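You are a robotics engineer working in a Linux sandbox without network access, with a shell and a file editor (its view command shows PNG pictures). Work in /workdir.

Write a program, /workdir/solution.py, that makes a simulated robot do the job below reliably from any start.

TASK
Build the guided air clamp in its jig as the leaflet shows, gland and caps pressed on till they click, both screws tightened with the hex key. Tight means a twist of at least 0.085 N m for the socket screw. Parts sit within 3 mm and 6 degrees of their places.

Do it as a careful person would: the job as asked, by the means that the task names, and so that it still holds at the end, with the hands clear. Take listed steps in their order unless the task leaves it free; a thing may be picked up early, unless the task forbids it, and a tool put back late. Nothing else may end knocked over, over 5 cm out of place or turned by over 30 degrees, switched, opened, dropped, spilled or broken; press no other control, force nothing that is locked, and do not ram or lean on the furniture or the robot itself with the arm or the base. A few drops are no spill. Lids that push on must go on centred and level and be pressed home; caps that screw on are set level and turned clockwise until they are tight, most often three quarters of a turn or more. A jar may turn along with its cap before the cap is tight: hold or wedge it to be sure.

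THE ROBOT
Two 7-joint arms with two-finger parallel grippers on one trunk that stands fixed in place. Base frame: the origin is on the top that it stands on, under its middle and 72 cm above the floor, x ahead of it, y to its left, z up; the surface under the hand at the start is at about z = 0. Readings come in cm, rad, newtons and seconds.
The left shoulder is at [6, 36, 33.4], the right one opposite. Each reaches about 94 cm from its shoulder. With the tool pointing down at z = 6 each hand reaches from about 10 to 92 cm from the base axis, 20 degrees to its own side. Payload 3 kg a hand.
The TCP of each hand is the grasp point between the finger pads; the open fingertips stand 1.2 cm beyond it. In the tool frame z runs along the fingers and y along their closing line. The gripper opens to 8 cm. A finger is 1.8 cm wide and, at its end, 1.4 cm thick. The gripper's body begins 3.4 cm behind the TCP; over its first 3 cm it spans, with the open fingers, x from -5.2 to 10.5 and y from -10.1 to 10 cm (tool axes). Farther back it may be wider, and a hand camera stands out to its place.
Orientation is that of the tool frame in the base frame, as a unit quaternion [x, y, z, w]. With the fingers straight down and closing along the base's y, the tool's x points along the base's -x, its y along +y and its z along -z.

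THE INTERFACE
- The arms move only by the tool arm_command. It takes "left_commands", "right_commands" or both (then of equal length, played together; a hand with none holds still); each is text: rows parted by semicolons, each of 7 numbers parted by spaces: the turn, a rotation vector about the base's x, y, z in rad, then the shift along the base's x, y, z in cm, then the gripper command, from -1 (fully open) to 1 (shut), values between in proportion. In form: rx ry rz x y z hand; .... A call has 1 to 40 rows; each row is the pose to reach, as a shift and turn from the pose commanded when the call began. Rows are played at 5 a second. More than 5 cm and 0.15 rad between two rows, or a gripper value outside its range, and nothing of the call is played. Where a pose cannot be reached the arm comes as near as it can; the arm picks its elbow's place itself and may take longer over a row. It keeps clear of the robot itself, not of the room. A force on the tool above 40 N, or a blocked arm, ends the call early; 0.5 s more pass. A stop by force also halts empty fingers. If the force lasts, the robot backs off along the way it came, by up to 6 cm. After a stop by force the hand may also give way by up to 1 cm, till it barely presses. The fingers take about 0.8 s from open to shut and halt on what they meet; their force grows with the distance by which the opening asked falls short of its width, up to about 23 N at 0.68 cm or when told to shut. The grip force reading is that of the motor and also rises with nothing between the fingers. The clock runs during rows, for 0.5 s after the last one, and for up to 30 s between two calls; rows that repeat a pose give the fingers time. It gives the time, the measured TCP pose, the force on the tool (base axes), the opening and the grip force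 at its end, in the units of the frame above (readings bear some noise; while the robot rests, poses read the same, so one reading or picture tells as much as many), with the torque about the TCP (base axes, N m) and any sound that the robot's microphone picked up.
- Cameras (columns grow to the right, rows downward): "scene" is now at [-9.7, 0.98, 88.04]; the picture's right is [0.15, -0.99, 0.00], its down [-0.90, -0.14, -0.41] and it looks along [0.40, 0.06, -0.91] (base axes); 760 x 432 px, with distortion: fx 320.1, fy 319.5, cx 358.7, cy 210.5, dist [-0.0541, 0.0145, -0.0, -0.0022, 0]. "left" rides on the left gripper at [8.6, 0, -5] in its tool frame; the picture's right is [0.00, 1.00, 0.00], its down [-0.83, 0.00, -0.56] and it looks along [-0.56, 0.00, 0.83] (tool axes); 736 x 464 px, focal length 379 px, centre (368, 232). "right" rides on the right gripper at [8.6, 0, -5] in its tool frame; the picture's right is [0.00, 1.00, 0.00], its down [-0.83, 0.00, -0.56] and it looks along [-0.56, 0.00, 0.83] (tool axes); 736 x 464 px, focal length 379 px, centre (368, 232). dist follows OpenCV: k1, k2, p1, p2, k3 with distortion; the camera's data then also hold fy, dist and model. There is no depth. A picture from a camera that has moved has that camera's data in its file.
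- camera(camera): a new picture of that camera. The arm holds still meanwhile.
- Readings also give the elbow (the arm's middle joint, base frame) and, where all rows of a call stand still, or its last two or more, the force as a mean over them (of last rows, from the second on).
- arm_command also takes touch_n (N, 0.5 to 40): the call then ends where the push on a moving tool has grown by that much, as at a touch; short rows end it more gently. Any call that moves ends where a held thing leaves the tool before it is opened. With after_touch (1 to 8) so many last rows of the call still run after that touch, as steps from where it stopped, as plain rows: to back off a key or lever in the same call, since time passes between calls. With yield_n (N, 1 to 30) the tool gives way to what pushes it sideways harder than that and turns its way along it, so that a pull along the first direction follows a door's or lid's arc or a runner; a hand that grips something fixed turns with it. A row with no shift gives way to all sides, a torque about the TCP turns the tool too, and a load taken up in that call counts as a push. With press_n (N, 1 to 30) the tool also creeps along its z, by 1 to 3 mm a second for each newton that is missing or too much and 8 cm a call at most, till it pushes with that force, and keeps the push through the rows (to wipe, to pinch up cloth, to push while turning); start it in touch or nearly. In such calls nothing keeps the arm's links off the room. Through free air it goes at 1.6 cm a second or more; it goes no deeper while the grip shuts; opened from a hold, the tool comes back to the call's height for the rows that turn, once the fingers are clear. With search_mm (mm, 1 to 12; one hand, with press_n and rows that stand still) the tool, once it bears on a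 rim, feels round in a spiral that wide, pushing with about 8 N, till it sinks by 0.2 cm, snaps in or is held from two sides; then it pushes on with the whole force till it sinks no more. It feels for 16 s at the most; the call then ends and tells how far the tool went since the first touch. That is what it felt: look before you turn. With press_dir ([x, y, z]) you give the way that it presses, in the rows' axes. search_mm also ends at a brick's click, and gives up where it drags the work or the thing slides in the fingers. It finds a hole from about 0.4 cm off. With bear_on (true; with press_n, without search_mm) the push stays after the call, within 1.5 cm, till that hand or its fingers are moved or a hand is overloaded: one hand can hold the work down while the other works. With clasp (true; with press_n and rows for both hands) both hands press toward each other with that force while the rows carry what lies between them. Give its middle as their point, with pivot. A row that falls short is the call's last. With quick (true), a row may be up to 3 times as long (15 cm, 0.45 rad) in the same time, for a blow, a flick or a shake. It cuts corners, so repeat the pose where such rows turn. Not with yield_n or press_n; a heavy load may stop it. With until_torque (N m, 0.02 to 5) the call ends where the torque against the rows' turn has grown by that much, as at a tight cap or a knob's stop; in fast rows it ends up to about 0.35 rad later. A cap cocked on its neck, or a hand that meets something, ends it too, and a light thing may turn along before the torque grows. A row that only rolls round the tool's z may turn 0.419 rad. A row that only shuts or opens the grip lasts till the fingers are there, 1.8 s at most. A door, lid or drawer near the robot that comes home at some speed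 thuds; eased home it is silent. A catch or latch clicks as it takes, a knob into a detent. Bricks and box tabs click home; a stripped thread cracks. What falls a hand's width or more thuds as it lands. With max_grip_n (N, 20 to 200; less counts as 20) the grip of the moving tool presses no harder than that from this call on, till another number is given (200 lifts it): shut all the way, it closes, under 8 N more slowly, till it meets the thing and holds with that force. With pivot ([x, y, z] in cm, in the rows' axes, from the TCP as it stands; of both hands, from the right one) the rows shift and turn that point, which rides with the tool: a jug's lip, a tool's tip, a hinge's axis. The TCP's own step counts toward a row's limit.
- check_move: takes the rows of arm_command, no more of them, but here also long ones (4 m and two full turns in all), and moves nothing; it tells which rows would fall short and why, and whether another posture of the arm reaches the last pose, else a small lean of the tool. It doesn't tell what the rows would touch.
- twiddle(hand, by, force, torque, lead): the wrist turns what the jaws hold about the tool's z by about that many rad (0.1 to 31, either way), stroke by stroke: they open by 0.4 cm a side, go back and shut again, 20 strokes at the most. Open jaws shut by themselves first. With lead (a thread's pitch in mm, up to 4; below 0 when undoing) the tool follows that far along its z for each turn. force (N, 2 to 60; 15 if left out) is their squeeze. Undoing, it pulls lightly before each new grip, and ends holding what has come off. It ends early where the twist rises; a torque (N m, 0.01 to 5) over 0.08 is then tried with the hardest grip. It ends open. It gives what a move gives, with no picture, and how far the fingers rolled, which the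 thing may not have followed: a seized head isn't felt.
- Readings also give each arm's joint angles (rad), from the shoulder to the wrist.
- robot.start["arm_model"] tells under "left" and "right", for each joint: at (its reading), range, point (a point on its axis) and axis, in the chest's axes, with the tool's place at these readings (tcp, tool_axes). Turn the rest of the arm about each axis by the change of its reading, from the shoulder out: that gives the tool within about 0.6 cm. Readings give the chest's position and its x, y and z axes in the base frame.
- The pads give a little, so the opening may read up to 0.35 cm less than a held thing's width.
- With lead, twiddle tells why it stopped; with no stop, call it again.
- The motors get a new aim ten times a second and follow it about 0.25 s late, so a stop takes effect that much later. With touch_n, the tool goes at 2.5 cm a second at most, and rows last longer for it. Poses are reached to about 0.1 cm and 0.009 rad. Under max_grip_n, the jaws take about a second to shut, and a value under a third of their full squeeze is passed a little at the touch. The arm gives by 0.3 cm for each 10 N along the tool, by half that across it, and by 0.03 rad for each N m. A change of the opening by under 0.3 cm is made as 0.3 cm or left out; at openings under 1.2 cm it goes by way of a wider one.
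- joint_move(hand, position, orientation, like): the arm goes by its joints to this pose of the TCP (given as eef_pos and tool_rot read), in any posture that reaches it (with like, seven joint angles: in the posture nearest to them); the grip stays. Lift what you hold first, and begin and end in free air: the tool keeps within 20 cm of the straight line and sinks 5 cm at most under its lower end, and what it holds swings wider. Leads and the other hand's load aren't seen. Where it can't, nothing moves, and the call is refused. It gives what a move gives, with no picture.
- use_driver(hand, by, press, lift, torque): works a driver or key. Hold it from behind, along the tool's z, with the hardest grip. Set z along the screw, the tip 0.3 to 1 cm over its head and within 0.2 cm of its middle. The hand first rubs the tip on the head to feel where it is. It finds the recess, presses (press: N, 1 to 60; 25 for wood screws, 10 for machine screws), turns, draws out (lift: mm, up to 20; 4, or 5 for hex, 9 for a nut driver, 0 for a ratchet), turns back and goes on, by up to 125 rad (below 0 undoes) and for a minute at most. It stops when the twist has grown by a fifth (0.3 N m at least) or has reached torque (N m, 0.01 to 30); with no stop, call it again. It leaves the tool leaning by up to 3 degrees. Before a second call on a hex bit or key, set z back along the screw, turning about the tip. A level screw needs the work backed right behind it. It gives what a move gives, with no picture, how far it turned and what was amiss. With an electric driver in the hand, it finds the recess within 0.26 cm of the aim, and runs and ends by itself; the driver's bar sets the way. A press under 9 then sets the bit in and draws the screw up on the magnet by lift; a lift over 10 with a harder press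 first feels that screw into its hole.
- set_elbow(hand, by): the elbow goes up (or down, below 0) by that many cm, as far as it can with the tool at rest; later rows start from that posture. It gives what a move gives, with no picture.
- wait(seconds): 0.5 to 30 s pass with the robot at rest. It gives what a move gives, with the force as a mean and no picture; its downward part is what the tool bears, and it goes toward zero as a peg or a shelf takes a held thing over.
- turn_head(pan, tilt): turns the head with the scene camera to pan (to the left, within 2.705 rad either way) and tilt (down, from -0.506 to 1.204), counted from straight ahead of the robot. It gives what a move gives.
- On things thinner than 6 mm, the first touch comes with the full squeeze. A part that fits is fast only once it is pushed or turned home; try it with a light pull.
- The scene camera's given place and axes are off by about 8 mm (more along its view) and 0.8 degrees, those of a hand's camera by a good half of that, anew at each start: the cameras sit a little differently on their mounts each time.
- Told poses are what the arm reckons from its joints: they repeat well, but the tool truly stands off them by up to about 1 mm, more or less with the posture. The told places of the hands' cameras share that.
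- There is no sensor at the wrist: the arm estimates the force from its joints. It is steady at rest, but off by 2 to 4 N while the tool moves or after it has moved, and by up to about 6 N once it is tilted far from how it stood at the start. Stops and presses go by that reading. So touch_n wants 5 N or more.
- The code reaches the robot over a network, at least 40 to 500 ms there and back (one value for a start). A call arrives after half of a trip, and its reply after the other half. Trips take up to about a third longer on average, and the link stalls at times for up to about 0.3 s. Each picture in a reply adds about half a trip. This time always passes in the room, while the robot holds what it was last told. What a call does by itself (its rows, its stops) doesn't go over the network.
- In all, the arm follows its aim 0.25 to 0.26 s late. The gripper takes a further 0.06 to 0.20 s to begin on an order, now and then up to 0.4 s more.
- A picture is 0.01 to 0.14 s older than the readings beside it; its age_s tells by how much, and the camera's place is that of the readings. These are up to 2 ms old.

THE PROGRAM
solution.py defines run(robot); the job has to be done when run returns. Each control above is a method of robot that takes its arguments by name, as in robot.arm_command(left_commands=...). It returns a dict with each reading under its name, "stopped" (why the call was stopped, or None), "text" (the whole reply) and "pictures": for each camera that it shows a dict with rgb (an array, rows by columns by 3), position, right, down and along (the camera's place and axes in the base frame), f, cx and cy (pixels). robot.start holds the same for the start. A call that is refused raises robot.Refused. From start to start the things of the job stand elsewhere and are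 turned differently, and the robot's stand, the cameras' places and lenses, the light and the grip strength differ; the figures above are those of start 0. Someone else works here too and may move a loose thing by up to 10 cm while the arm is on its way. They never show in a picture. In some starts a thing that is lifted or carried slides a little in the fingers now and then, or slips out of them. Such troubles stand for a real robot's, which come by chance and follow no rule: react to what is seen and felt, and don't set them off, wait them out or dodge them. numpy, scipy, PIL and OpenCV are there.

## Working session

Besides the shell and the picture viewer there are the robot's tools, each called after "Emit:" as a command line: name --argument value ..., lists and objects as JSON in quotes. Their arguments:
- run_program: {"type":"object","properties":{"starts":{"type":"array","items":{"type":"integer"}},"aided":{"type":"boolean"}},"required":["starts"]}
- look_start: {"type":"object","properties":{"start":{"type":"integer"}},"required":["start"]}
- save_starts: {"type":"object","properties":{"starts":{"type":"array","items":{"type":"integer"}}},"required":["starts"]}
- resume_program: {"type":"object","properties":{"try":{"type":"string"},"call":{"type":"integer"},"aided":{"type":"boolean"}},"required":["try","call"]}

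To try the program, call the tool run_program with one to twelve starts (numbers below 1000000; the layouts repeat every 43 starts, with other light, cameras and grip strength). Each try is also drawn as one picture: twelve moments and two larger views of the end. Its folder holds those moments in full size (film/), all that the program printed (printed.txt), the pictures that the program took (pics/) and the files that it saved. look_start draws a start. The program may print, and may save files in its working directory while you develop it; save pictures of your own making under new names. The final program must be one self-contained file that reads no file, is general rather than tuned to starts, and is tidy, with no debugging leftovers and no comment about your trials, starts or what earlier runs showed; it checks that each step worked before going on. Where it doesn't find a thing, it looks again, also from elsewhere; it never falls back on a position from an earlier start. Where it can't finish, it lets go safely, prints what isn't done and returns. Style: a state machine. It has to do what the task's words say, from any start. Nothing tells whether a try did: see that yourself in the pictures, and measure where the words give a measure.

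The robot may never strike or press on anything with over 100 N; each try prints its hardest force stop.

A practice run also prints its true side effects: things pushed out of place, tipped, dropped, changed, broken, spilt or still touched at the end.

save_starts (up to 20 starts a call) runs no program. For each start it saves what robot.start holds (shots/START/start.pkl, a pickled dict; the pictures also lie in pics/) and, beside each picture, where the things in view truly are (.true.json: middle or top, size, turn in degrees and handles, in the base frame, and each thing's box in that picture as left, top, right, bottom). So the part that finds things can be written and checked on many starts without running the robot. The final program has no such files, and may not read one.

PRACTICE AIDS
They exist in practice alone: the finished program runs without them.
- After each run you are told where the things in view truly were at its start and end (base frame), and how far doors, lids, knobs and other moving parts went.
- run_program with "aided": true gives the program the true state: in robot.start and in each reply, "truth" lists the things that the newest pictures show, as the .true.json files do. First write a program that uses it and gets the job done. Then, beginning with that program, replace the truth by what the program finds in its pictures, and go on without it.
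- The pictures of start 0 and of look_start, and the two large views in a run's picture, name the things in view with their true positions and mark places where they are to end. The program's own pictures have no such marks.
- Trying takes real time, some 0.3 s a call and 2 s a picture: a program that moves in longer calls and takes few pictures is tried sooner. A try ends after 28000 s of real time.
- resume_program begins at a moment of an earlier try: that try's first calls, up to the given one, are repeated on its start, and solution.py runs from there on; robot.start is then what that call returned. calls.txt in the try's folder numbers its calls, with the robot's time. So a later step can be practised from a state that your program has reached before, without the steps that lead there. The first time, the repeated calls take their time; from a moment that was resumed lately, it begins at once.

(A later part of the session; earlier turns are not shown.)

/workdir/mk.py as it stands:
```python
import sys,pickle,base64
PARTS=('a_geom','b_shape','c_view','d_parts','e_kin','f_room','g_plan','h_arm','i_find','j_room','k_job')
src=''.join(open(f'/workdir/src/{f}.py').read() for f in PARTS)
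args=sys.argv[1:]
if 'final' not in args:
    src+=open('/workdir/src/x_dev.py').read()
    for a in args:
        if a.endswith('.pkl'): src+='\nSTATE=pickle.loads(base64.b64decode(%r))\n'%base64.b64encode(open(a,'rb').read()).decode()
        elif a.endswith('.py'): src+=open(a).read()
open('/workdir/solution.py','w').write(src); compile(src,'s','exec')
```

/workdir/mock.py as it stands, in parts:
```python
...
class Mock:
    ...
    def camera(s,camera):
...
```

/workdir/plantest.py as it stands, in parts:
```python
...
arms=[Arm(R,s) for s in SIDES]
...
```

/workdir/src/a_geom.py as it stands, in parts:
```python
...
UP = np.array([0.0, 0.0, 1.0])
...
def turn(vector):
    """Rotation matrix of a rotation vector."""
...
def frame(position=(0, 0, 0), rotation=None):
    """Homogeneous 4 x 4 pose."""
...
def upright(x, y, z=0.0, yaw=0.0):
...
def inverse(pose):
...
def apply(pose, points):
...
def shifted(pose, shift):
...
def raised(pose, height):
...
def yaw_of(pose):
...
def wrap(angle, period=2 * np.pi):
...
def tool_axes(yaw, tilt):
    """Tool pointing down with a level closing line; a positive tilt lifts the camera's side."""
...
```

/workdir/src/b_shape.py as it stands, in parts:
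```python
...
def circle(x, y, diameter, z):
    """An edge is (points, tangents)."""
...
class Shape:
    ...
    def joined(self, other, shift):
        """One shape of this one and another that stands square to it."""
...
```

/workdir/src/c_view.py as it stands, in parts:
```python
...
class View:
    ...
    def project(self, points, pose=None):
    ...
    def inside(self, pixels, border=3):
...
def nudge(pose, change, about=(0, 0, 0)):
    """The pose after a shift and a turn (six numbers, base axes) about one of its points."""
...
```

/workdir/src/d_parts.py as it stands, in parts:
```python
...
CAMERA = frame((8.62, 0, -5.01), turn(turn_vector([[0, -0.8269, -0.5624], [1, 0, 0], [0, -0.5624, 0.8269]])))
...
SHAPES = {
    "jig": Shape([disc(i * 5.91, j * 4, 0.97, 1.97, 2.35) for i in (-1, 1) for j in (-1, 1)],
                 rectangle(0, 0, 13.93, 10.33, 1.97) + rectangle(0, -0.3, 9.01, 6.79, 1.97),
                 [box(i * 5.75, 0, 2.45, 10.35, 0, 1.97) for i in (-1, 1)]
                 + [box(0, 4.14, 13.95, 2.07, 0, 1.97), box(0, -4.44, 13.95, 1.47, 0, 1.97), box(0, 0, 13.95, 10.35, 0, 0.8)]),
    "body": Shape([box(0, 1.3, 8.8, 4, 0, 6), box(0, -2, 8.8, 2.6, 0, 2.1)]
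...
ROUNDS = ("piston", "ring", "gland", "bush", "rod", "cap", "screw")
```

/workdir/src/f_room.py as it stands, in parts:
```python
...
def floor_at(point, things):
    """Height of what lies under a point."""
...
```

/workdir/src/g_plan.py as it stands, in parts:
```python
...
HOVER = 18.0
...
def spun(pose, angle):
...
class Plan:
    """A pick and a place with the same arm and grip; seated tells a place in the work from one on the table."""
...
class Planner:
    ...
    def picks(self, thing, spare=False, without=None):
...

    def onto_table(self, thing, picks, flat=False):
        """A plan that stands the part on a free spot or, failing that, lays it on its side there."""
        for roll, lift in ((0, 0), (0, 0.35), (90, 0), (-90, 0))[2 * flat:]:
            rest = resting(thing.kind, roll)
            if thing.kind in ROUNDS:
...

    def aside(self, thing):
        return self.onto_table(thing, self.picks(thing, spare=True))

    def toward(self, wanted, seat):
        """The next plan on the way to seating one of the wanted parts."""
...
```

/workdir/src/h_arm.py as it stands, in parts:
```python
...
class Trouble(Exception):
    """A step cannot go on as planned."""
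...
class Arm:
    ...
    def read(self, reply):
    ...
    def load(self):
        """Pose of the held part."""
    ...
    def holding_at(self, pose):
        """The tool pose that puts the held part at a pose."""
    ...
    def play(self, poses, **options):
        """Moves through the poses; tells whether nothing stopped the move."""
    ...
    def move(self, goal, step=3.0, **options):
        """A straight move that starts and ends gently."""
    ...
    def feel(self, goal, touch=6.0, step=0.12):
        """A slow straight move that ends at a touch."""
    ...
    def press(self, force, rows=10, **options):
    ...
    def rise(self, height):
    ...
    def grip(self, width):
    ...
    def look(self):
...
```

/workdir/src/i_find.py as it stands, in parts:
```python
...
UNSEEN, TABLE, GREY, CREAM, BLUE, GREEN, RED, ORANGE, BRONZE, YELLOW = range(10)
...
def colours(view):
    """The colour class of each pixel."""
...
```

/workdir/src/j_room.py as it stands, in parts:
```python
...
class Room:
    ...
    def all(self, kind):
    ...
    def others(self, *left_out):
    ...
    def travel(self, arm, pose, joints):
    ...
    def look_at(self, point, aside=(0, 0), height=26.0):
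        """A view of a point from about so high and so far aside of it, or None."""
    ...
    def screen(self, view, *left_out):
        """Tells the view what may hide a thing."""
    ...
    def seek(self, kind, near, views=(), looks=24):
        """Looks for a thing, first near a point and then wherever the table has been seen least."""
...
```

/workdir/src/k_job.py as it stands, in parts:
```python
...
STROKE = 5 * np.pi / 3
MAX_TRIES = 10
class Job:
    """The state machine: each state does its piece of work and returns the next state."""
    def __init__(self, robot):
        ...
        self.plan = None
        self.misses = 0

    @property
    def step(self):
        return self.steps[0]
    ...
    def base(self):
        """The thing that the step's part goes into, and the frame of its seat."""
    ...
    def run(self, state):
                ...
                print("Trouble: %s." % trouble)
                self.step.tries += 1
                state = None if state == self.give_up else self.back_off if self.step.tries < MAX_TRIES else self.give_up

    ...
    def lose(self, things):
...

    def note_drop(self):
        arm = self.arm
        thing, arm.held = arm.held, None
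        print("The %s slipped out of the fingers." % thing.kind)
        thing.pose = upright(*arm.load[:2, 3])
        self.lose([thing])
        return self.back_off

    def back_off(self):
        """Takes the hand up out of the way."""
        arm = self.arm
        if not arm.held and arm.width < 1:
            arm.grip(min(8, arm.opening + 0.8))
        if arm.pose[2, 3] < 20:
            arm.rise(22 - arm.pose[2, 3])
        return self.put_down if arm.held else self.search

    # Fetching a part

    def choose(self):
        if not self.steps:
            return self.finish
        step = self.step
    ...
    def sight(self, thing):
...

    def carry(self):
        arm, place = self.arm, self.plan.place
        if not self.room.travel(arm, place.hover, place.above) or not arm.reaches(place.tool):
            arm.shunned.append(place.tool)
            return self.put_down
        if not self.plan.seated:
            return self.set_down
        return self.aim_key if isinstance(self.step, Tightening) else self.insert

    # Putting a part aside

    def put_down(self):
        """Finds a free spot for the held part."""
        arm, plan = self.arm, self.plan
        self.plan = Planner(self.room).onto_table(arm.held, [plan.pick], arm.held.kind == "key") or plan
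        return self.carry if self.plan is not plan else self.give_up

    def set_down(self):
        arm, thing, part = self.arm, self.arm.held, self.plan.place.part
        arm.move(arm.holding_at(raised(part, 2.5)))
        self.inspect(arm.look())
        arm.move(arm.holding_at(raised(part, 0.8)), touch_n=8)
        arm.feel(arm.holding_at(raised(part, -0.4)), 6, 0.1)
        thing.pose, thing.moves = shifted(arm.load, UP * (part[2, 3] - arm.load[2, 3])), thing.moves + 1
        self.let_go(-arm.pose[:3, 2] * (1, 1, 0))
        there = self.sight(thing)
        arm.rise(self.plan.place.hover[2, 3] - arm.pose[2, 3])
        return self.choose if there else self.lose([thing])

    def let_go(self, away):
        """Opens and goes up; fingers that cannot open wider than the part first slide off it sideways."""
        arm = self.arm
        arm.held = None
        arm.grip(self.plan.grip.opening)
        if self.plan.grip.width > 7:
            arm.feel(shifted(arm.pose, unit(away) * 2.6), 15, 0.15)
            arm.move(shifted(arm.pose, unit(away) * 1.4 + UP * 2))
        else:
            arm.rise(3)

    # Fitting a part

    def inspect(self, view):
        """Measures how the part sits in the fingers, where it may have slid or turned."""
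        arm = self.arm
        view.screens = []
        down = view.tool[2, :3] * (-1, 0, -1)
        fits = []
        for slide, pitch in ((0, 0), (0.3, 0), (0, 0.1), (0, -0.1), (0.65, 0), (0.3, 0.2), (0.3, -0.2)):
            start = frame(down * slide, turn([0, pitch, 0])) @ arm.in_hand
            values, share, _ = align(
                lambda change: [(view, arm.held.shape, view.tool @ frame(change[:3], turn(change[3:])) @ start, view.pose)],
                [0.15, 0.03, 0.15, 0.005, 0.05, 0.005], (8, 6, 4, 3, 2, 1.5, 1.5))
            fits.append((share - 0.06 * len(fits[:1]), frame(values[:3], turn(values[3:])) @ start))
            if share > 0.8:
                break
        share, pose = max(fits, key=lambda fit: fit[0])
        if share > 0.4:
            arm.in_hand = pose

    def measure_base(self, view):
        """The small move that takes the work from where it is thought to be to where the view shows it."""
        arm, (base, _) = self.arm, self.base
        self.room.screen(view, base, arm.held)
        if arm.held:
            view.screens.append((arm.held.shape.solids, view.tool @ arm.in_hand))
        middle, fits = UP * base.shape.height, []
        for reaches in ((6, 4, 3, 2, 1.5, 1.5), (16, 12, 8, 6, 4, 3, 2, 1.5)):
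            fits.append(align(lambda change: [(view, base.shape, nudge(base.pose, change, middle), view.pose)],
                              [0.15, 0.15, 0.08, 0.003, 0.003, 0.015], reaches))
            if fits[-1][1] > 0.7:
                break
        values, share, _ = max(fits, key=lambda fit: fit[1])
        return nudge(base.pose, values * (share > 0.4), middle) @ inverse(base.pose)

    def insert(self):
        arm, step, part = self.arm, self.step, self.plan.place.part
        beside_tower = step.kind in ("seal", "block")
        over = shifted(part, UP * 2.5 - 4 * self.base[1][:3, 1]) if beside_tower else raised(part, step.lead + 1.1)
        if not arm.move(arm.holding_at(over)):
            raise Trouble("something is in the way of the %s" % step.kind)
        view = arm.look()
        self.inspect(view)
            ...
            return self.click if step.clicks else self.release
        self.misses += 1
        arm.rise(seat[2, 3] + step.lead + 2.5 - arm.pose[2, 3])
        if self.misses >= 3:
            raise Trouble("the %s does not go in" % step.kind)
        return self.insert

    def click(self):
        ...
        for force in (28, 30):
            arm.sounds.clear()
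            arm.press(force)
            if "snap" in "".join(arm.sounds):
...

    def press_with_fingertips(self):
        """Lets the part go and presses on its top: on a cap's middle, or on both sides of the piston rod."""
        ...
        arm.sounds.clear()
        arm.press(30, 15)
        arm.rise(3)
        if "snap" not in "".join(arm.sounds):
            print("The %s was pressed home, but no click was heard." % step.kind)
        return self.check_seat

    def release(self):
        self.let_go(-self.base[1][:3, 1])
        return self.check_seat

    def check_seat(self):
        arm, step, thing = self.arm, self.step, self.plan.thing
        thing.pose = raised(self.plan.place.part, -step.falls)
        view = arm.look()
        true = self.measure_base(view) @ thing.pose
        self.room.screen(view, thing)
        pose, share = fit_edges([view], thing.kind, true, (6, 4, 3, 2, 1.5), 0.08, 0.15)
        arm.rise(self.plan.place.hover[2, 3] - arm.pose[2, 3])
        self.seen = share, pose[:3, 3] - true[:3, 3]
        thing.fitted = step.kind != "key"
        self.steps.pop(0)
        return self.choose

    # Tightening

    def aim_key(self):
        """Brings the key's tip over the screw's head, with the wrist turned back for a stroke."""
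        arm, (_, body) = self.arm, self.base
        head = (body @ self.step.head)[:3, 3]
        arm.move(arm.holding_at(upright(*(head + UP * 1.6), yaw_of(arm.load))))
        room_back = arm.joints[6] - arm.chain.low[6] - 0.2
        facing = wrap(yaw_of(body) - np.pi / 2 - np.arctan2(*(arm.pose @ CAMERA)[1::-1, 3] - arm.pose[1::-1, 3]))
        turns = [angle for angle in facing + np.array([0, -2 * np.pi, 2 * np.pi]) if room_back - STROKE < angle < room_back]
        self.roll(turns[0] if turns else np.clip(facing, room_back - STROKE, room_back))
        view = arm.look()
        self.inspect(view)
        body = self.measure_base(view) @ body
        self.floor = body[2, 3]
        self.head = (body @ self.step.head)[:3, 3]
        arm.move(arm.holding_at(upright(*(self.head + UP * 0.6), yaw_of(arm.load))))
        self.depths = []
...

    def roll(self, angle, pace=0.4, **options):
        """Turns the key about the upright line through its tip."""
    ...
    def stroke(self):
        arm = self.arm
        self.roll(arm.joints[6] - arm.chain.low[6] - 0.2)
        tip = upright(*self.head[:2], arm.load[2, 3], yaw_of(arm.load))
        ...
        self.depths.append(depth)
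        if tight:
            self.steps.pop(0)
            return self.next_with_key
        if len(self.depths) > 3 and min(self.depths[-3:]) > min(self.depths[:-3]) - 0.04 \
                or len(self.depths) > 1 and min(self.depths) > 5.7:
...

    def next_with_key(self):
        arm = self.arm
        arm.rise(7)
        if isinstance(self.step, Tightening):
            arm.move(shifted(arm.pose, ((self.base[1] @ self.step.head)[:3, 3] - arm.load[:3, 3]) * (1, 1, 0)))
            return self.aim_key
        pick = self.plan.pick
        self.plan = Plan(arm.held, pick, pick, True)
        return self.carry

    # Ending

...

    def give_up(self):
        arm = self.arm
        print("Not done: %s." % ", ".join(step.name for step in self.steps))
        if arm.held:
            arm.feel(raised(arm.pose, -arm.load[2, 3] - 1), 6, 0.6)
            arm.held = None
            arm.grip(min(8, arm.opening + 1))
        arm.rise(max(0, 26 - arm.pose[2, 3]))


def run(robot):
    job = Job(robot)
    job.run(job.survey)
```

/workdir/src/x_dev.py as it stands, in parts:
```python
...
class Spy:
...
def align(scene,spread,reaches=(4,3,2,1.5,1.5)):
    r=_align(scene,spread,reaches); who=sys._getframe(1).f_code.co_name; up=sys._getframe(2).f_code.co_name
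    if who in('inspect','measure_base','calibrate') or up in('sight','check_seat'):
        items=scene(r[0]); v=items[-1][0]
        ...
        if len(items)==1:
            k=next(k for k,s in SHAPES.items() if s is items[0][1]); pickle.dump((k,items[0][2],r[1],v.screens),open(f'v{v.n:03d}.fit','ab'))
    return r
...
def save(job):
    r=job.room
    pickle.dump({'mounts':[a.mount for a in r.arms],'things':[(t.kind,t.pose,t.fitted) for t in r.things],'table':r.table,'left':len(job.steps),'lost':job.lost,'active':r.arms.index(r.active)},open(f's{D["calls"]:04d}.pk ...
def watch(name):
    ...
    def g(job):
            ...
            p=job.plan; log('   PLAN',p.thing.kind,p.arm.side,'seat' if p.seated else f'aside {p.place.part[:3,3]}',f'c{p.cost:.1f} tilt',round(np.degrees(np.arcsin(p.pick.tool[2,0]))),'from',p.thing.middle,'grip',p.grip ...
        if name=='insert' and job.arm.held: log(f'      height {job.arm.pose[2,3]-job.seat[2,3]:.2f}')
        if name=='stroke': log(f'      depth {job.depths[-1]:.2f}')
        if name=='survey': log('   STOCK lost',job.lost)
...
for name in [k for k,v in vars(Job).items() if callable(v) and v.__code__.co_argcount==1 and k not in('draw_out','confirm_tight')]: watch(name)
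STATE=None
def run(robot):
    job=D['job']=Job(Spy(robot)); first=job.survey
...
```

```bash
cd /workdir && cat > ed.py <<'E'
def sub(p,old,new,cnt=1):
    s=open(p).read(); assert s.count(old)>=1,(p,old[:60]); open(p,'w').write(s.replace(old,new) if cnt==0 else s.replace(old,new,cnt))
def block(p,start,end,new):
    s=open(p).read(); i=s.index(start); j=s.index(end,i) if end else len(s); open(p,'w').write(s[:i]+new+s[j:])
K='src/k_job.py'; G='src/g_plan.py'; R='src/j_room.py'; F='src/i_find.py'; A='src/h_arm.py'; X='src/x_dev.py'
E
python - <<'E'
exec(open('/workdir/ed.py').read())
block(K,'    def note_drop(self):','    # Fetching a part','''    def note_drop(self):
        arm, plan = self.arm, self.plan
        thing, arm.held = arm.held, None
        print("The %s slipped out of the fingers." % thing.kind)
        thing.pose = upright(*arm.load[:2, 3])
        if plan.seated and isinstance(self.step, Step) and np.hypot(*(arm.load - plan.place.part)[:2, 3]) < 2:
            self.let_go(-self.base[1][:3, 1])
            return self.check_seat
        self.lose([thing])
        return self.back_off

    def back_off(self):
        """Takes the hand up out of the way."""
        arm = self.arm
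        if not arm.held and arm.width < 1:
            arm.grip(min(8, arm.opening + 0.8))
        height = HOVER - arm.load[2, 3] if arm.held else 22 - arm.pose[2, 3]
        if height > 1:
            arm.rise(height)
        return self.put_back if arm.held else self.search

''')
sub(K,'''        self.misses = 0
        return self.lift''','''        self.misses, self.home = 0, False
        return self.lift''')
sub(K,'''        self.misses = 0

    @property''','''        self.misses = 0
        self.home = False  # whether the part in hand has been felt to go all the way in

    @property''')
block(K,'    def carry(self):','    def let_go(','''    def carry(self):
        arm, place = self.arm, self.plan.place
        if not self.room.travel(arm, place.hover, place.above) or not arm.reaches(place.tool):
            arm.shunned.append(place.tool)
            raise Trouble("the %s arm does not get there with the %s" % (arm.side, arm.held.kind))
        if not self.plan.seated:
            return self.set_down
        return self.aim_key if isinstance(self.step, Tightening) else self.insert

    # Putting a part down

    def put_back(self):
        """Takes the held part back to where it came from."""
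        self.plan = Plan(self.arm.held, self.plan.pick, self.plan.pick, False)
        return self.carry

    def lower(self, part, lead, slack, beyond=0.35):
        """Feels the held part down to a pose by a way in of that length; tells whether it got there."""
        arm, deep = self.arm, lead > 1.8
        goal = arm.holding_at(part)
        if arm.move(raised(goal, lead + 0.3)) and (not deep or arm.feel(raised(goal, lead - 1.2))):
            arm.feel(raised(goal, -beyond), 6 + 2 * deep, 0.1 + 0.1 * deep)
        for _ in range(2):
            if arm.pose[2, 3] - goal[2, 3] > slack and beyond:
                arm.press(10, search_mm=3)
        return arm.pose[2, 3] - goal[2, 3] < slack

    def set_down(self):
        arm, thing, part = self.arm, self.arm.held, self.plan.place.part
        lead = max(0.8, floor_at(part[:3, 3], self.room.others(thing)) - part[2, 3])
        arm.move(arm.holding_at(raised(part, lead + 1.7)))
        self.inspect(arm.look())
        self.lower(part, lead, 0.6)
        thing.pose, thing.moves = shifted(arm.load, UP * (part[2, 3] - arm.load[2, 3])), thing.moves + 1
        self.let_go(-arm.pose[:3, 2] * (1, 1, 0))
        there = self.sight(thing)
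        arm.rise(self.plan.place.hover[2, 3] - arm.pose[2, 3])
        return self.choose if there else self.lose([thing])

''')
block(K,'    def inspect(self, view):','    def press_with_fingertips','''    def inspect(self, view):
        """Measures how the part sits in the fingers, where it may have slid or turned."""
        arm = self.arm
        arm.held.pose = arm.load
        self.room.screen(view, arm.held)
        down = view.tool[2, :3] * (-1, 0, -1)
        fits = []
        for slide, pitch in ((0, 0), (0.3, 0), (0, 0.1), (0, -0.1), (0.65, 0), (0.3, 0.2), (0.3, -0.2)):
            start = frame(down * slide, turn([0, pitch, 0])) @ arm.in_hand
            values, share, count = align(
                lambda change: [(view, arm.held.shape, view.tool @ frame(change[:3], turn(change[3:])) @ start, view.pose)],
                [0.15, 0.03, 0.15, 0.005, 0.05, 0.005], (8, 6, 4, 3, 2, 1.5, 1.5))
            fits.append((share * (count > 15) - 0.13 * bool(fits), frame(values[:3], turn(values[3:])) @ start))
            if share > 0.8:
                break
        share, pose = max(fits, key=lambda fit: fit[0])
        if share > 0.4:
            arm.in_hand = pose

    def measure_work(self, view):
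        """The small move that takes the work from where it is thought to be to where the view shows it."""
        arm, (base, _) = self.arm, self.base
        fitted = [thing for thing in self.room.others(base) if thing.fitted and base.kind == "body"]
        shape, middle, fits = base.shape, UP * base.shape.height, []
        for thing in fitted:
            shape = shape.joined(thing.shape, apply(inverse(base.pose), thing.pose[:3, 3]))
        if arm.held:
            arm.held.pose = arm.load
        self.room.screen(view, base, *fitted)
        for reaches in ((6, 4, 3, 2, 1.5, 1.5), (16, 12, 8, 6, 4, 3, 2, 1.5)):
            fits.append(align(lambda change: [(view, shape, nudge(base.pose, change, middle), view.pose)],
                              [0.15, 0.15, 0.08, 0.003, 0.003, 0.015], reaches))
            if fits[-1][1] > 0.65:
                break
        values, share, _ = max(fits, key=lambda fit: fit[1])
        return nudge(base.pose, values * (share > 0.4), middle) @ inverse(base.pose)

    def insert(self):
        arm, step, part = self.arm, self.step, self.plan.place.part
        beside_tower = step.kind in ("seal", "block")
        over = shifted(part, UP * 2.5 - 4 * self.base[1][:3, 1]) if beside_tower else raised(part, step.lead + 1.1)
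        if not arm.move(arm.holding_at(over)):
            raise Trouble("something is in the way of the %s" % step.kind)
        view = arm.look()
        self.inspect(view)
        part = self.measure_work(view) @ part
        if step.kind in ROUNDS:
            part = spun(part, yaw_of(inverse(part) @ arm.load))
        if beside_tower:
            arm.move(arm.holding_at(raised(part, 2.5)))
        arm.sounds.clear()
        if self.lower(part, step.lead, 0.6 if step.clicks else 0.32, 0.35 * (step.kind != "screw")):
            return self.click if step.clicks else self.release
        self.misses += 1
        arm.rise(part[2, 3] + step.lead + 2.5 - arm.load[2, 3])
        if self.misses >= 3:
            raise Trouble("the %s does not go in" % step.kind)
        return self.insert

    def click(self):
        for force in (28, 30):
            self.arm.press(force)
            if "snap" in "".join(self.arm.sounds):
                return self.release
        return self.press_with_fingertips

''')
block(K,'''        arm.sounds.clear()
        arm.press(30, 15)''','    def roll(','''        arm.press(30, 15)
        arm.rise(3)
        self.home = "snap" in "".join(arm.sounds)
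        return self.check_seat

    def release(self):
        self.home = True
        self.let_go(-self.base[1][:3, 1])
        return self.check_seat

    def seen_in_seat(self, view, thing):
        """How high over its seat the view shows the part; None if it does not show it there."""
        if view is None:
            return None
        seat = self.measure_work(view) @ thing.pose
        if thing.kind == "ring":
            pixels = view.project(apply(seat, circle(0, 0, 1.9, 0.9)[0])).round().astype(int)
            pixels = pixels[view.inside(pixels)]
            return 0.0 if np.isin(colours(view)[pixels[:, 1], pixels[:, 0]], (ORANGE, BRONZE, RED)).sum() > 8 else None
        self.room.screen(view, thing)
        fits = []
        for height in (0, 0.5):
            start = raised(seat, height)
            values, share, count = align(lambda change: [(view, thing.shape, shifted(start, change), view.pose)],
                                         [0.08, 0.08, 0.15], (6, 4, 3, 2, 1.5))
            fits.append((share * (count > 25) - 0.2 * height, height + values[2]))
        share, height = max(fits)
        return height if share > 0.5 else None

    def check_seat(self):
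        """Looks whether the part is in its seat, if need be a second time from above."""
        room, arm, step, thing = self.room, self.arm, self.step, self.plan.thing
        thing.pose = raised(self.plan.place.part, -step.falls)
        height = None if step.kind == "ring" else self.seen_in_seat(arm.look(), thing)
        arm.rise(self.plan.place.hover[2, 3] - arm.pose[2, 3])
        if height is None:
            aside = -self.base[1][:2, 1] * 6 * (step.kind != "ring")
            height = self.seen_in_seat(room.look_at(thing.middle, aside, 29), thing)
        if height is None:
            if not self.home:
                return self.lose([thing])
            room.things.remove(thing)
            if room.seek(thing.kind, thing.middle, looks=3):
                return self.choose
            room.things.append(thing)
        elif not self.home and (height > 0.3 or step.clicks):
            thing.pose = raised(thing.pose, height)
            return self.choose
        thing.fitted = step.kind != "key"
        self.steps.pop(0)
        return self.choose

    # Tightening

    def aim_key(self):
        """Measures key and work from in front of the tower, then brings the key's tip over the screw's head."""
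        arm, (_, body) = self.arm, self.base
        arm.move(arm.holding_at(upright(*apply(body @ self.step.head, (0, -7, 1.6)), yaw_of(arm.load))))
        facing = yaw_of(body) - np.pi / 2 - yaw_of(arm.pose)
        middle = arm.free_turn - STROKE / 2
        self.roll(middle + np.clip(wrap(facing - middle), -STROKE / 2, STROKE / 2))
        view = arm.look()
        self.inspect(view)
        # The camera hardly sees a lean of the key toward it, so after each miss the tip is sought elsewhere.
        arm.in_hand[0, 3] += (0, 0.2, -0.2, 0.4, -0.4)[self.misses % 5]
        body = self.measure_work(view) @ body
        self.floor, self.head, self.depths = body[2, 3], (body @ self.step.head)[:3, 3], []
        for height in (1.6, 0.6):
            arm.move(arm.holding_at(upright(*(self.head + UP * height), yaw_of(arm.load))))
        return self.stroke

''')
sub(K,'self.roll(arm.joints[6] - arm.chain.low[6] - 0.2)','self.roll(arm.free_turn)')
sub(K,'''            self.step.tries += 1
            return self.aim_key if self.step.tries < MAX_TRIES else self.give_up''','''            self.misses += 1
            if self.misses > 5:
                raise Trouble("the key does not drive the screw")
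            arm.rise(1.5)
            return self.aim_key''')
sub(K,'''        if tight:
            self.steps.pop(0)''','''        if tight:
            screw = min(self.room.all("screw"), key=lambda thing: np.linalg.norm(thing.middle - self.head))
            screw.pose = raised(screw.pose, -0.8)
            self.steps.pop(0)''')
block(K,'    def next_with_key','    # Ending','''    def next_with_key(self):
        arm, pick = self.arm, self.plan.pick
        self.misses = 0
        if isinstance(self.step, Tightening):
            arm.rise(1.5)
            return self.aim_key
        arm.rise(HOVER - arm.load[2, 3])
        self.plan = Plan(arm.held, pick, pick, True)
        return self.carry

''')
block(K,'    def give_up(self):','def run(robot)','''    def give_up(self):
        """Sets down what the hand holds, where it came from if the arm gets there, and lifts the hand."""
        arm = self.arm
        print("Not done: %s." % ", ".join(step.name for step in self.steps))
        if arm.held:
            pick = self.plan.pick
            arm.rise(max(0, HOVER - arm.load[2, 3]))
            self.room.travel(arm, pick.hover, pick.above)
            arm.feel(raised(arm.pose, -arm.load[2, 3] - 1), 6, 0.6)
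            arm.held = None
            arm.grip(min(8, arm.opening + 1))
        arm.rise(max(0, 26 - arm.pose[2, 3]))


''')
sub(K,'''                self.step.tries += 1
                state = None if state == self.give_up else self.back_off if self.step.tries < MAX_TRIES else self.give_up''','''                self.step.tries += 1
                state = None if state == self.give_up else self.back_off if self.step.tries < MAX_TRIES else self.give_up''')
sub(G,'def onto_table(self, thing, picks, flat=False):\n        """A plan that stands the part on a free spot or, failing that, lays it on its side there."""\n','def aside(self, thing):\n        """A plan that stands the part on a free spot or, failing that, lays it on its side there."""\n        picks = self.picks(thing, spare=True)\n')
sub(G,'(-90, 0))[2 * flat:]:','(-90, 0)):')
block(G,'    def aside(self, thing):\n        return self.onto','    def toward','')
# dev
sub(X,"who in('inspect','measure_base','calibrate') or up in('sight','check_seat')","who in('inspect','measure_work','calibrate','seen_in_seat') or up in('sight',)")
sub(X,"k=next(k for k,s in SHAPES.items() if s is items[0][1]); pickle","k=next((k for k,s in SHAPES.items() if s is items[0][1]),'body'); pickle")
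sub(X,"        if name=='insert' and job.arm.held: log(f'      height {job.arm.pose[2,3]-job.seat[2,3]:.2f}')\n","")
sub(X,"STATE=None\n","""_lower=Job.lower
def lower(job,part,*a):
    r=_lower(job,part,*a); log(f'      height {job.arm.load[2,3]-part[2,3]:.2f}'); return r
Job.lower=lower
_seen=Job.seen_in_seat
def seen(job,view,thing):
    r=_seen(job,view,thing); log('      SEAT',thing.kind,r if r is None else round(r,2),view and f'v{view.n}'); return r
Job.seen_in_seat=seen
STATE=None
""")
sub(X,"'things':[(t.kind,t.pose,t.fitted) for t in r.things],'table':r.table,'left'","'things':[(t.kind,t.pose,t.fitted) for t in r.things],'table':r.table,'left'")
E
python - <<'E'
exec(open('/workdir/meas.py').read())
print(yaw_of(frame((0,0,0),tool_axes(0.3,0))), (frame((0,0,0),tool_axes(0.3,0))@CAMERA)[:3,3])
E
python mk.py runs/033_start5/s0411.pkl; grep -n "tries" src/k_job.py
```

```text
-2.8415926535897933 [-8.235 -2.547  5.01 ]
11:        self.tries = 0
18:        self.kind, self.name, self.tries = "key", "tighten a screw", 0
78:                self.step.tries += 1
79:                state = None if state == self.give_up else self.back_off if self.step.tries < MAX_TRIES else self.give_up
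153:        step.tries += 1
155:        if not wanted or step.tries > MAX_TRIES:
```

Emit:
resume_program --try "033_start5" --call 411 --aided true

```text
start 5: the program ran to its end; ended at 1189 s after 150 calls; force stops 0; side effects: none; picture: runs/034_start5/film.png
truly, at the start (base frame, cm): cylinder body middle [51.8, 31.8, 3.0], turned -113.0 degrees; piston middle [26.6, 20.3, 5.2], turned -92.0 degrees; bumper ring middle [30.0, 33.7, 0.5], turned -153.0 degrees; guide bush middle [23.1, 7.6, 1.3], turned -37.0 degrees; guide rod middle [44.0, 25.5, 5.6], turned -90.0 degrees; guide bush middle [43.1, -0.6, 1.3], turned -19.0 degrees; guide rod middle [44.0, 19.5, 5.6], turned -90.0 degrees; push plate middle [33.4, -12.8, 0.6], turned 126.0 degrees; seal plate middle [37.5, -42.2, 0.4], turned 78.0 degrees; port block middle [51.2, -5.6, 1.5], turned 107.0 degrees; rod gland middle [33.0, 17.3, 0.9], turned -13.0 degrees; lock cap middle [20.0, -17.3, 0.8], turned -22.0 degrees; lock cap middle [31.0, -28.6, 0.8], turned 17.0 degrees; lock cap middle [28.4, -20.3, 0.8], turned -85.0 degrees; leaflet middle [66.8, -11.2, 13.3], turned -86.0 degrees; tee handle hex key middle [44.0, -27.0, 7.5], turned -90.0 degrees
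truly, at the end (base frame, cm): cylinder body middle [33.7, 0.0, 3.8], turned -89.0 degrees; push plate middle [35.0, 0.0, 10.4], turned 91.0 degrees; seal plate middle [31.6, 0.0, 3.3], turned -89.0 degrees; port block middle [31.7, 0.0, 5.2], turned 90.0 degrees; rod gland middle [35.0, 0.0, 6.9], turned -81.0 degrees; lock cap middle [35.0, 0.1, 11.8], turned 22.0 degrees; lock cap middle [35.0, 3.0, 11.8], turned 93.0 degrees; lock cap middle [35.1, -3.0, 11.8], turned -54.0 degrees; tee handle hex key middle [44.0, -27.2, 7.5], turned -90.0 degrees; leaflet middle [66.8, -11.2, 13.3], turned -86.0 degrees
The clamp is built, both screws are tight and the key is back in its holder.
```

```bash
cd /workdir && ls runs/034_start5 | head -30 | tr '\n' ' '; grep -vE "^stroke|touch_=5" runs/034_start5/log.txt | sed 's/  */ /g' | cut -c1-150 | head -90; cat runs/034_start5/printed.txt | tail -5
```

```text
calls.txt film film.png log.txt pics printed.txt s0000.pkl s0150.pkl solution.py v001.pkl v002.fit v002.pkl v003.fit v003.pkl v004.fit v004.pkl v005.fit v005.pkl v006.fit v006.pkl choose call 0 t=0 key
 PLAN key left seat c0.6 tilt 0 from [ 43.99 -26.99 7.43] grip [ 0. -0. 13.45] w 1.92
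grasp call 3 t=847 
 sight v2 [ 0.08 0.38 -0.01] [-0. -0. 0.] 0.85/52
 [3 ] z=13.86 err [ 0.04 -0.01 0.01] f [-1.2, 0.4, 0.5] w 1.94 
aim_key call 11 t=862 
 inspect v3 [0.03 0.05 0.09] [-0.1 -1.6 0.1] 0.90/63
 measure_work v3 [ 0.09 0.02 -0.05] [ 0. 0. -0.8] 0.85/664
 [14 press_=6 until_=0.4] z=19.79 err [ 0.03 -0.09 -0.32] f [-0.6, -0.8, 4.2] w 1.94 T 0.03
 [4 touch_=8] z=20.39 err [-0.01 0.15 -0.26] f [-0.1, -1.1, -0.4] w 1.94 
 depth 5.49
 [14 press_=6 until_=0.4] z=19.72 err [-0.06 -0.06 -0.31] f [-2.9, -0.7, 4.7] w 1.94 T 0.08
 depth 5.42
 [14 press_=6 until_=0.4] z=19.67 err [-0. -0.03 -0.32] f [-3.2, -2.2, 7.4] w 1.94 T -0.06
 depth 5.37
 [14 press_=6 until_=0.4] z=19.61 err [-0.16 -0.05 -0.42] f [-1.1, -0.1, 5.6] w 1.94 T -0.09
 depth 5.31
 [14 press_=6 until_=0.4] z=19.53 err [ 0.01 -0.01 -0.36] f [-0.5, -0.4, 4.8] w 1.94 T 0.01
 depth 5.23
 [14 press_=6 until_=0.4] z=19.45 err [-0.11 -0.02 -0.47] f [-1.3, 2.3, 7.8] w 1.94 T -0.18
 depth 5.15
 [14 press_=6 until_=0.4] z=19.40 err [ 0.06 -0.07 -0.32] f [-2.7, 1.5, 9.2] w 1.94 T -0.06
 [6 touch_=8] z=20.33 err [-0.03 0.06 -0.32] f [0.6, -1.8, -1.4] w 1.94 
 depth 5.10
 [14 press_=6 until_=0.4] z=19.68 err [-0.06 -0.06 -0.09] f [-0.3, 0.9, 6.3] w 1.94 T -0.12
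 depth 5.38
 [14 press_=6 until_=0.4] z=19.30 err [ 0.06 -0.01 -0.4 ] f [0.3, -0.9, -0.2] w 1.94 stopped in row 12 (left hand): the torque grew by the amount T 0.
 [14 press_=6 until_=0.35] z=19.25 err [-0. -0.04 -0.09] f [1.1, -0.5, -0.4] w 1.94 stopped in row 9 (left hand): the torque grew by the amount T -0.1
 depth 5.00
next_with_key call 72 t=1004 
aim_key call 73 t=1006 
 inspect v4 [-0.02 0. -0.01] [ 0.2 -0.7 0. ] 0.89/63
 measure_work v4 [-0.09 -0.13 0.03] [ 0. -0. -1.5] 0.86/546
 [14 press_=6 until_=0.4] z=19.80 err [ 0.04 -0.01 -0.31] f [-1.4, 1.8, 8.2] w 1.94 T -0.24
 depth 5.43
 [14 press_=6 until_=0.4] z=19.72 err [ 0.06 -0. -0.37] f [0.7, 0.3, 2.3] w 1.94 T -0.08
 depth 5.35
 [14 press_=6 until_=0.4] z=19.63 err [-0.07 0.03 -0.46] f [0.2, -0.5, 2.8] w 1.94 T -0.12
 depth 5.26
 [14 press_=6 until_=0.4] z=19.57 err [-0.07 -0.04 -0.47] f [-0.8, 1.6, 3.5] w 1.94 T 0.03
 depth 5.20
 [14 press_=6 until_=0.4] z=19.49 err [ 0.01 -0.08 -0.44] f [-0.1, -0.8, 3.0] w 1.94 T 0.04
 depth 5.12
 [14 press_=6 until_=0.4] z=19.42 err [-0.05 0.05 -0.49] f [-1.3, 1.3, 6.4] w 1.94 T 0.03
 depth 5.05
 [14 press_=6 until_=0.4] z=19.34 err [-0.05 0.07 -0.49] f [-1.6, -0.4, 7.7] w 1.94 T -0.1
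 depth 4.97
 [38 press_=6 until_=0.4] z=19.27 err [ 0. -0.02 -0.49] f [1.5, -0.8, 2.7] w 1.94 T -0.01
 depth 4.90
 [38 press_=6 until_=0.4] z=19.23 err [ 0.04 -0.09 -0.34] f [1.7, -0.6, 1.1] w 1.94 stopped in row 31 (left hand): the torque grew by the amount T 0.0
 [14 press_=6 until_=0.35] z=19.26 err [ 0.01 -0.11 0.02] f [1.9, -1.0, 1.3] w 1.94 stopped in row 4 (left hand): the torque grew by the amount T 0.0
 [6 touch_=8] z=19.26 err [ 0.01 0.02 -1.46] f [1.3, -0.2, -1.0] w 1.94 stopped in row 3 (left hand): the force on the tool changed 
 [6 touch_=8] z=19.27 err [ 0. -0.02 -1.45] f [1.4, 1.4, -3.0] w 1.94 stopped in row 3 (left hand): the force on the tool changed 
 depth 4.86
next_with_key call 138 t=1164 
insert call 141 t=1170 
 inspect v5 [-0.07 0.01 -0.01] [0.2 0. 0. ] 0.95/62
 measure_work v5 [-0.01 0.15 -0.04] [-0. 0. 0.1] 0.94/157
 height -0.08
check_seat call 148 t=1186 
 measure_work v6 [ 0.01 0.21 -0.06] [-0. 0. 0.1] 0.92/146
 seen_in_seat v6 [ 0.05 -0.02 0.03] [] 0.81/52
 seen_in_seat v6 [ 0.05 0.03 -0.39] [] 0.81/52
 SEAT key 0.03 v6
choose call 150 t=1189 
finish call 150 t=1189 
PRINT The clamp is built, both screws are tight and the key is back in its holder.
END 1189.1
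The clamp is built, both screws are tight and the key is back in its holder.
```

View /workdir/runs/034_start5/film.png

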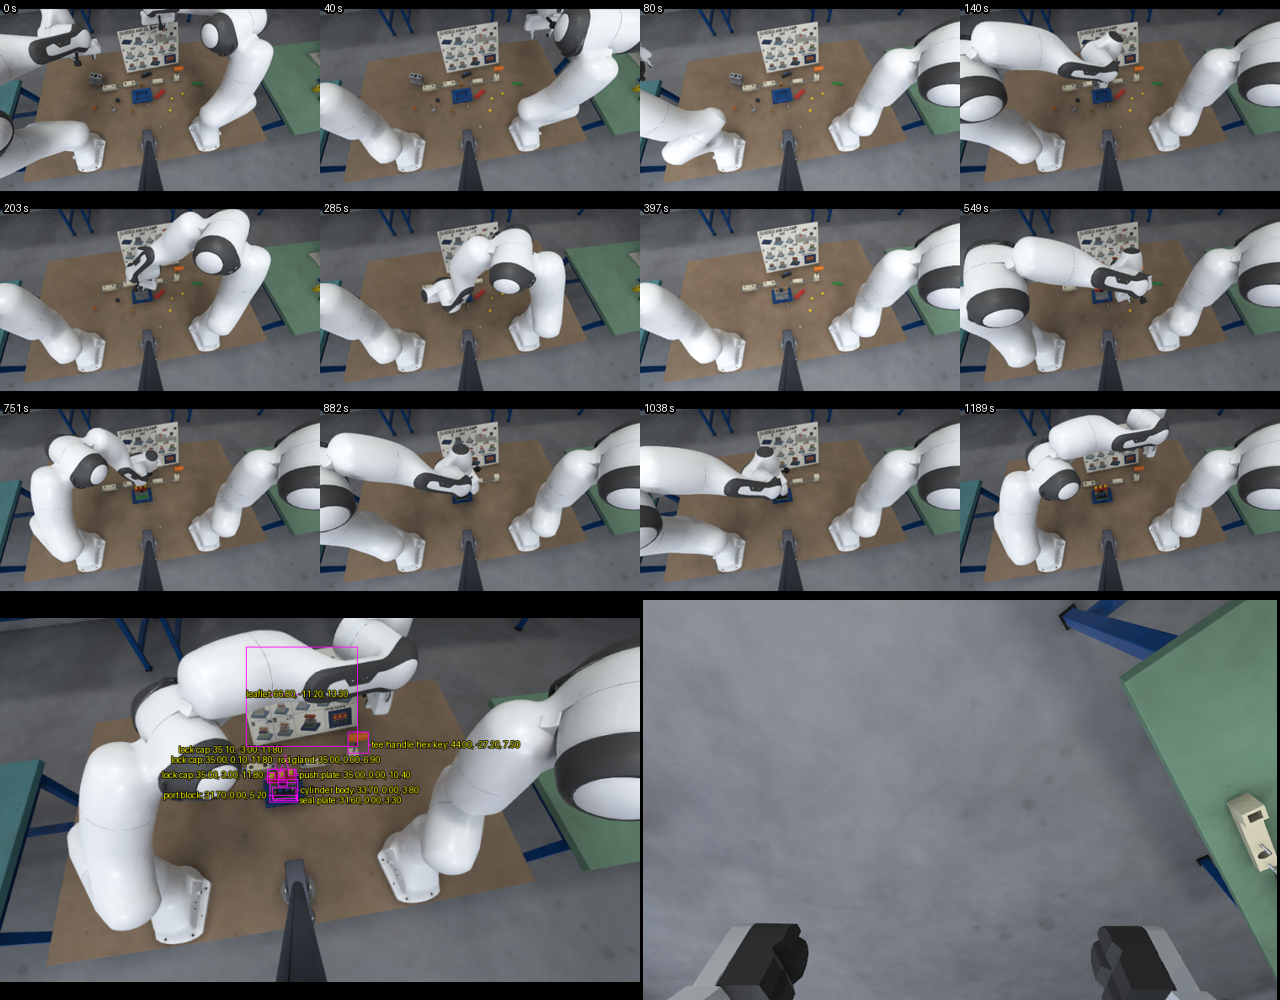

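```bash
cd /workdir && wc -l runs/034_start5/calls.txt; tail -42 runs/034_start5/calls.txt | head -32 | tr '\n' ';'; grep -E "^stroke|until_=0.35" runs/034_start5/log.txt | tail -4;  python - <<'E'
import pickle
for i in (3,4):
    print([(t['centre'],t['yaw']) for t in pickle.load(open(f'/workdir/runs/034_start5/v00{i}.pkl','rb'))['truth'] if 'screw' in t['name']])
E
```

```text
561 runs/034_start5/calls.txt
520 1089.6 s arm_command;521 1090.8 s arm_command;522 1092.7 s arm_command;523 1097.2 s arm_command;524 1098.6 s arm_command;525 1100.7 s arm_command;526 1104.5 s arm_command;527 1105.8 s arm_command;528 1107.8 s arm_command;529 1112.4 s arm_command;530 1113.9 s arm_command;531 1115.9 s arm_command;532 1119.6 s arm_command;533 1120.8 s arm_command;534 1122.9 s arm_command;535 1131.3 s arm_command;536 1132.8 s arm_command;537 1134.8 s arm_command;538 1138.5 s arm_command;539 1139.7 s arm_command;540 1142.0 s arm_command;541 1151.0 s arm_command;542 1152.6 s arm_command;543 1154.1 s arm_command;544 1155.6 s arm_command;545 1157.1 s arm_command;546 1158.5 s arm_command;547 1160.0 s arm_command;548 1162.0 s arm_command;549 1164.1 s arm_command;550 1166.3 s arm_command;551 1169.6 s joint_move;stroke call 114 t=1101 
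stroke call 120 t=1116 
stroke call 126 t=1135 
      [14 press_=6 until_=0.35] z=19.26 err [ 0.01 -0.11  0.02] f [1.9, -1.0, 1.3] w 1.94 stopped in row 4 (left hand): the torque grew by the amount   T 0.0
[([31.7, 3.0, 4.8], -149.0)]
[([31.7, 3.0, 4.8], -150.0), ([31.7, -3.0, 4.2], 57.0)]
```

```bash
cd /workdir && cat > e8.py <<'E'
def run(robot):
    job=D['job']=Job(Spy(robot)); a=job.room.arms[0]; a.width=0; a.in_hand=frame((0.0,0,13.5),np.diag([-1.,1,-1])); y0=yaw_of(a.pose)
    def rep(t):
        r=robot.wait(seconds=0.5); c=robot.camera(camera='left')
        print(t,'tool %.1f'%np.degrees(wrap(yaw_of(a.pose)-y0)),'T',r['left_ft_torque'][2],'w',r['left_gripper_width'],'z %.2f'%a.pose[2,3],[(t['centre'][1:],t['yaw']) for t in c.get('truth',[]) if t['name'] in('socket screw','tee handle hex key')])
    rep('start')
    for d in [-.05]*4+[.05]*12+[-.05]*12:
        a.play([nudge(a.pose,np.r_[0,0,0,0,0,d],a.in_hand[:3,3])]*2); rep(d)
E
python mk.py e8.py
```

```text
(no output)
```

Emit:
resume_program --try "034_start5" --call 541 --aided true

```text
start 5: the program ran to its end; ended at 1240 s after 86 calls; force stops 0; side effects: tee key is still touched; picture: runs/035_start5/film.png
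truly, at the start (base frame, cm): cylinder body middle [51.8, 31.8, 3.0], turned -113.0 degrees; piston middle [26.6, 20.3, 5.2], turned -92.0 degrees; bumper ring middle [30.0, 33.7, 0.5], turned -153.0 degrees; guide bush middle [23.1, 7.6, 1.3], turned -37.0 degrees; guide rod middle [44.0, 25.5, 5.6], turned -90.0 degrees; guide bush middle [43.1, -0.6, 1.3], turned -19.0 degrees; guide rod middle [44.0, 19.5, 5.6], turned -90.0 degrees; push plate middle [33.4, -12.8, 0.6], turned 126.0 degrees; seal plate middle [37.5, -42.2, 0.4], turned 78.0 degrees; port block middle [51.2, -5.6, 1.5], turned 107.0 degrees; rod gland middle [33.0, 17.3, 0.9], turned -13.0 degrees; lock cap middle [20.0, -17.3, 0.8], turned -22.0 degrees; lock cap middle [31.0, -28.6, 0.8], turned 17.0 degrees; lock cap middle [28.4, -20.3, 0.8], turned -85.0 degrees; leaflet middle [66.8, -11.2, 13.3], turned -86.0 degrees; tee handle hex key middle [44.0, -27.0, 7.5], turned -90.0 degrees
truly, at the end (base frame, cm): cylinder body middle [33.7, 0.0, 3.8], turned -91.0 degrees; guide bush middle [35.1, 2.9, 6.5], turned -31.0 degrees; guide bush middle [35.0, -3.1, 6.5], turned -68.0 degrees; push plate middle [35.0, -0.1, 10.4], turned 89.0 degrees; seal plate middle [31.6, 0.0, 3.3], turned -91.0 degrees; port block middle [31.7, 0.1, 5.2], turned 88.0 degrees; rod gland middle [35.0, 0.0, 6.9], turned -83.0 degrees; lock cap middle [35.0, 0.0, 11.8], turned 20.0 degrees; lock cap middle [35.1, 3.0, 11.8], turned 91.0 degrees; lock cap middle [35.0, -3.1, 11.8], turned -55.0 degrees; tee handle hex key middle [31.5, 3.0, 12.8], turned 169.0 degrees; leaflet middle [66.8, -11.2, 13.3], turned -86.0 degrees
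start tool 0.0 T -0.01 w 1.94 z 19.26 [([3.0, 12.8], -180.0)]
-0.05 tool -2.6 T 0.18 w 1.94 z 19.26 [([3.0, 12.8], 178.0)]
-0.05 tool -5.4 T 0.13 w 1.94 z 19.25 [([3.0, 12.8], 175.0)]
-0.05 tool -8.4 T 0.25 w 1.94 z 19.25 [([3.0, 12.8], 172.0)]
-0.05 tool -11.4 T 0.3 w 1.94 z 19.25 [([3.0, 12.8], 169.0)]
0.05 tool -9.3 T -0.18 w 1.94 z 19.25 [([3.0, 12.8], 171.0)]
0.05 tool -6.1 T -0.17 w 1.94 z 19.24 [([3.0, 12.8], 175.0)]
0.05 tool -3.0 T -0.01 w 1.94 z 19.24 [([3.0, 12.8], 178.0)]
0.05 tool -0.2 T -0.19 w 1.94 z 19.24 [([3.0, 12.8], -180.0)]
0.05 tool 3.1 T -0.06 w 1.94 z 19.25 [([2.9, 12.8], -177.0)]
0.05 tool 5.6 T -0.03 w 1.94 z 19.26 [([2.9, 12.8], -174.0)]
0.05 tool 8.1 T -0.11 w 1.94 z 19.25 [([2.9, 12.8], -171.0)]
0.05 tool 11.0 T -0.03 w 1.94 z 19.25 [([2.9, 12.8], -169.0)]
0.05 tool 13.9 T -0.07 w 1.94 z 19.26 [([2.8, 12.8], -166.0)]
0.05 tool 17.0 T -0.1 w 1.94 z 19.26 [([2.8, 12.8], -163.0)]
0.05 tool 19.7 T -0.14 w 1.94 z 19.26 [([2.8, 12.8], -160.0)]
0.05 tool 22.6 T -0.27 w 1.94 z 19.26 [([2.8, 12.8], -157.0)]
-0.05 tool 20.4 T 0.0 w 1.94 z 19.26 [([2.8, 12.8], -160.0)]
-0.05 tool 17.1 T 0.04 w 1.94 z 19.25 [([2.8, 12.8], -163.0)]
-0.05 tool 14.2 T -0.08 w 1.94 z 19.25 [([2.8, 12.8], -166.0)]
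-0.05 tool 11.6 T -0.05 w 1.94 z 19.24 [([2.8, 12.8], -168.0)]
-0.05 tool 8.7 T -0.16 w 1.94 z 19.24 [([2.8, 12.8], -171.0)]
-0.05 tool 6.0 T 0.17 w 1.94 z 19.24 [([2.9, 12.8], -174.0)]
-0.05 tool 3.4 T 0.02 w 1.94 z 19.24 [([2.9, 12.8], -177.0)]
-0.05 tool 0.3 T 0.26 w 1.94 z 19.25 [([3.0, 12.8], -180.0)]
-0.05 tool -2.6 T 0.22 w 1.94 z 19.25 [([3.0, 12.8], 178.0)]
-0.05 tool -5.5 T 0.27 w 1.94 z 19.26 [([3.0, 12.8], 175.0)]
-0.05 tool -8.3 T 0.3 w 1.94 z 19.26 [([3.0, 12.8], 172.0)]
-0.05 tool -11.2 T 0.41 w 1.94 z 19.27 [([3.0, 12.8], 169.0)]
```

```bash
cd /workdir && f=$(grep -l "^more" runs/*/printed.txt | tail -1); echo $f; grep -E "^(more|turned|   out)" $f | tail -16 | cut -c1-190; grep -c crack runs/0[23]*/printed.txt | grep -v ":0"
```

```text
(no output)
```

```bash
cd /workdir && grep -rl "more clock" runs/0[123]*/*.txt </dev/null; f=$(grep -rl "more clock" runs/0[123]*/*.txt | tail -1); [ -n "$f" ] && grep -E "^(more|turned|   out)" $f | tail -14 | cut -c1-190; grep -il crack runs/*/*.txt | head
```

```text
runs/030_start9/log.txt
runs/031_start9/log.txt
turned clock 737.2 tip [-0.04   0.031 -0.839] yaw 1.04 J7 1.784 f [ 1.8 -1.5  3.4] T [-0.1, 0.36, -0.14] 1.96  None
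   out clock 739.0 tip [-0.083 -0.019 -0.299] yaw 1.16 J7 1.651 f [ 2.6 -0.8 -2. ] T [0.21, 0.23, -0.2] 1.96  None
turned clock 752.4 tip [-0.009  0.028 -0.919] yaw 1.05 J7 1.77 f [ 1.9 -2.3  7.1] T [-0.03, 0.57, 0.08] 1.96  None
   out clock 754.2 tip [-0.042 -0.038 -0.359] yaw 1.17 J7 1.646 f [ 3.5 -0.4 -1.7] T [0.12, 0.27, -0.15] 1.96  None
turned clock 766.9 tip [ 0.016  0.07  -0.959] yaw 1.93 J7 0.906 f [ 1.9 -0.3 -0.6] T [0.05, 0.22, 0.0] 1.96 stopped in row 33 (right hand): the torque grew by the amount asked; the commanded
more clock 768.4 tip [-0.023  0.062 -0.969] yaw 1.85 J7 0.993 f [-0.4 -2.2  6.3] T [0.18, 0.05, 0.49] 1.96  None
more clock 770.0 tip [-0.016  0.104 -0.968] yaw 1.74 J7 1.086 f [ 0.4 -2.   5. ] T [0.24, 0.01, 0.65] 1.96  None
more clock 771.5 tip [-0.026  0.095 -0.968] yaw 1.65 J7 1.18 f [ 1.4 -1.3  6. ] T [0.23, 0.01, 0.47] 1.96  None
more clock 772.9 tip [ 0.003  0.078 -0.948] yaw 1.55 J7 1.267 f [0.1 2.2 3.6] T [0.26, 0.04, 0.55] 1.96  None
more clock 774.3 tip [-0.061  0.048 -0.978] yaw 1.45 J7 1.37 f [-2.   3.   5.9] T [0.48, 0.16, 0.38] 1.96  None
more clock 775.8 tip [-0.012  0.003 -0.938] yaw 1.35 J7 1.466 f [-2.9  2.6  7.2] T [0.45, 0.45, 0.66] 1.96  None
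more clock 777.2 tip [-0.035 -0.019 -0.938] yaw 1.26 J7 1.564 f [-0.6  2.2  3.3] T [0.34, -0.17, 0.5] 1.96  None
more clock 778.6 tip [-0.018 -0.059 -0.928] yaw 1.15 J7 1.663 f [-1.6  4.2  5.8] T [0.22, 0.07, 0.73] 1.96  None
   out clock 779.8 tip [-0.028 -0.054 -0.956] yaw 1.16 J7 1.658 f [ 1.4  1.7 -0.9] T [-0.06, 0.23, 0.32] 1.96 stopped in row 2 (right hand): the force on the tool changed by as much as was a
```

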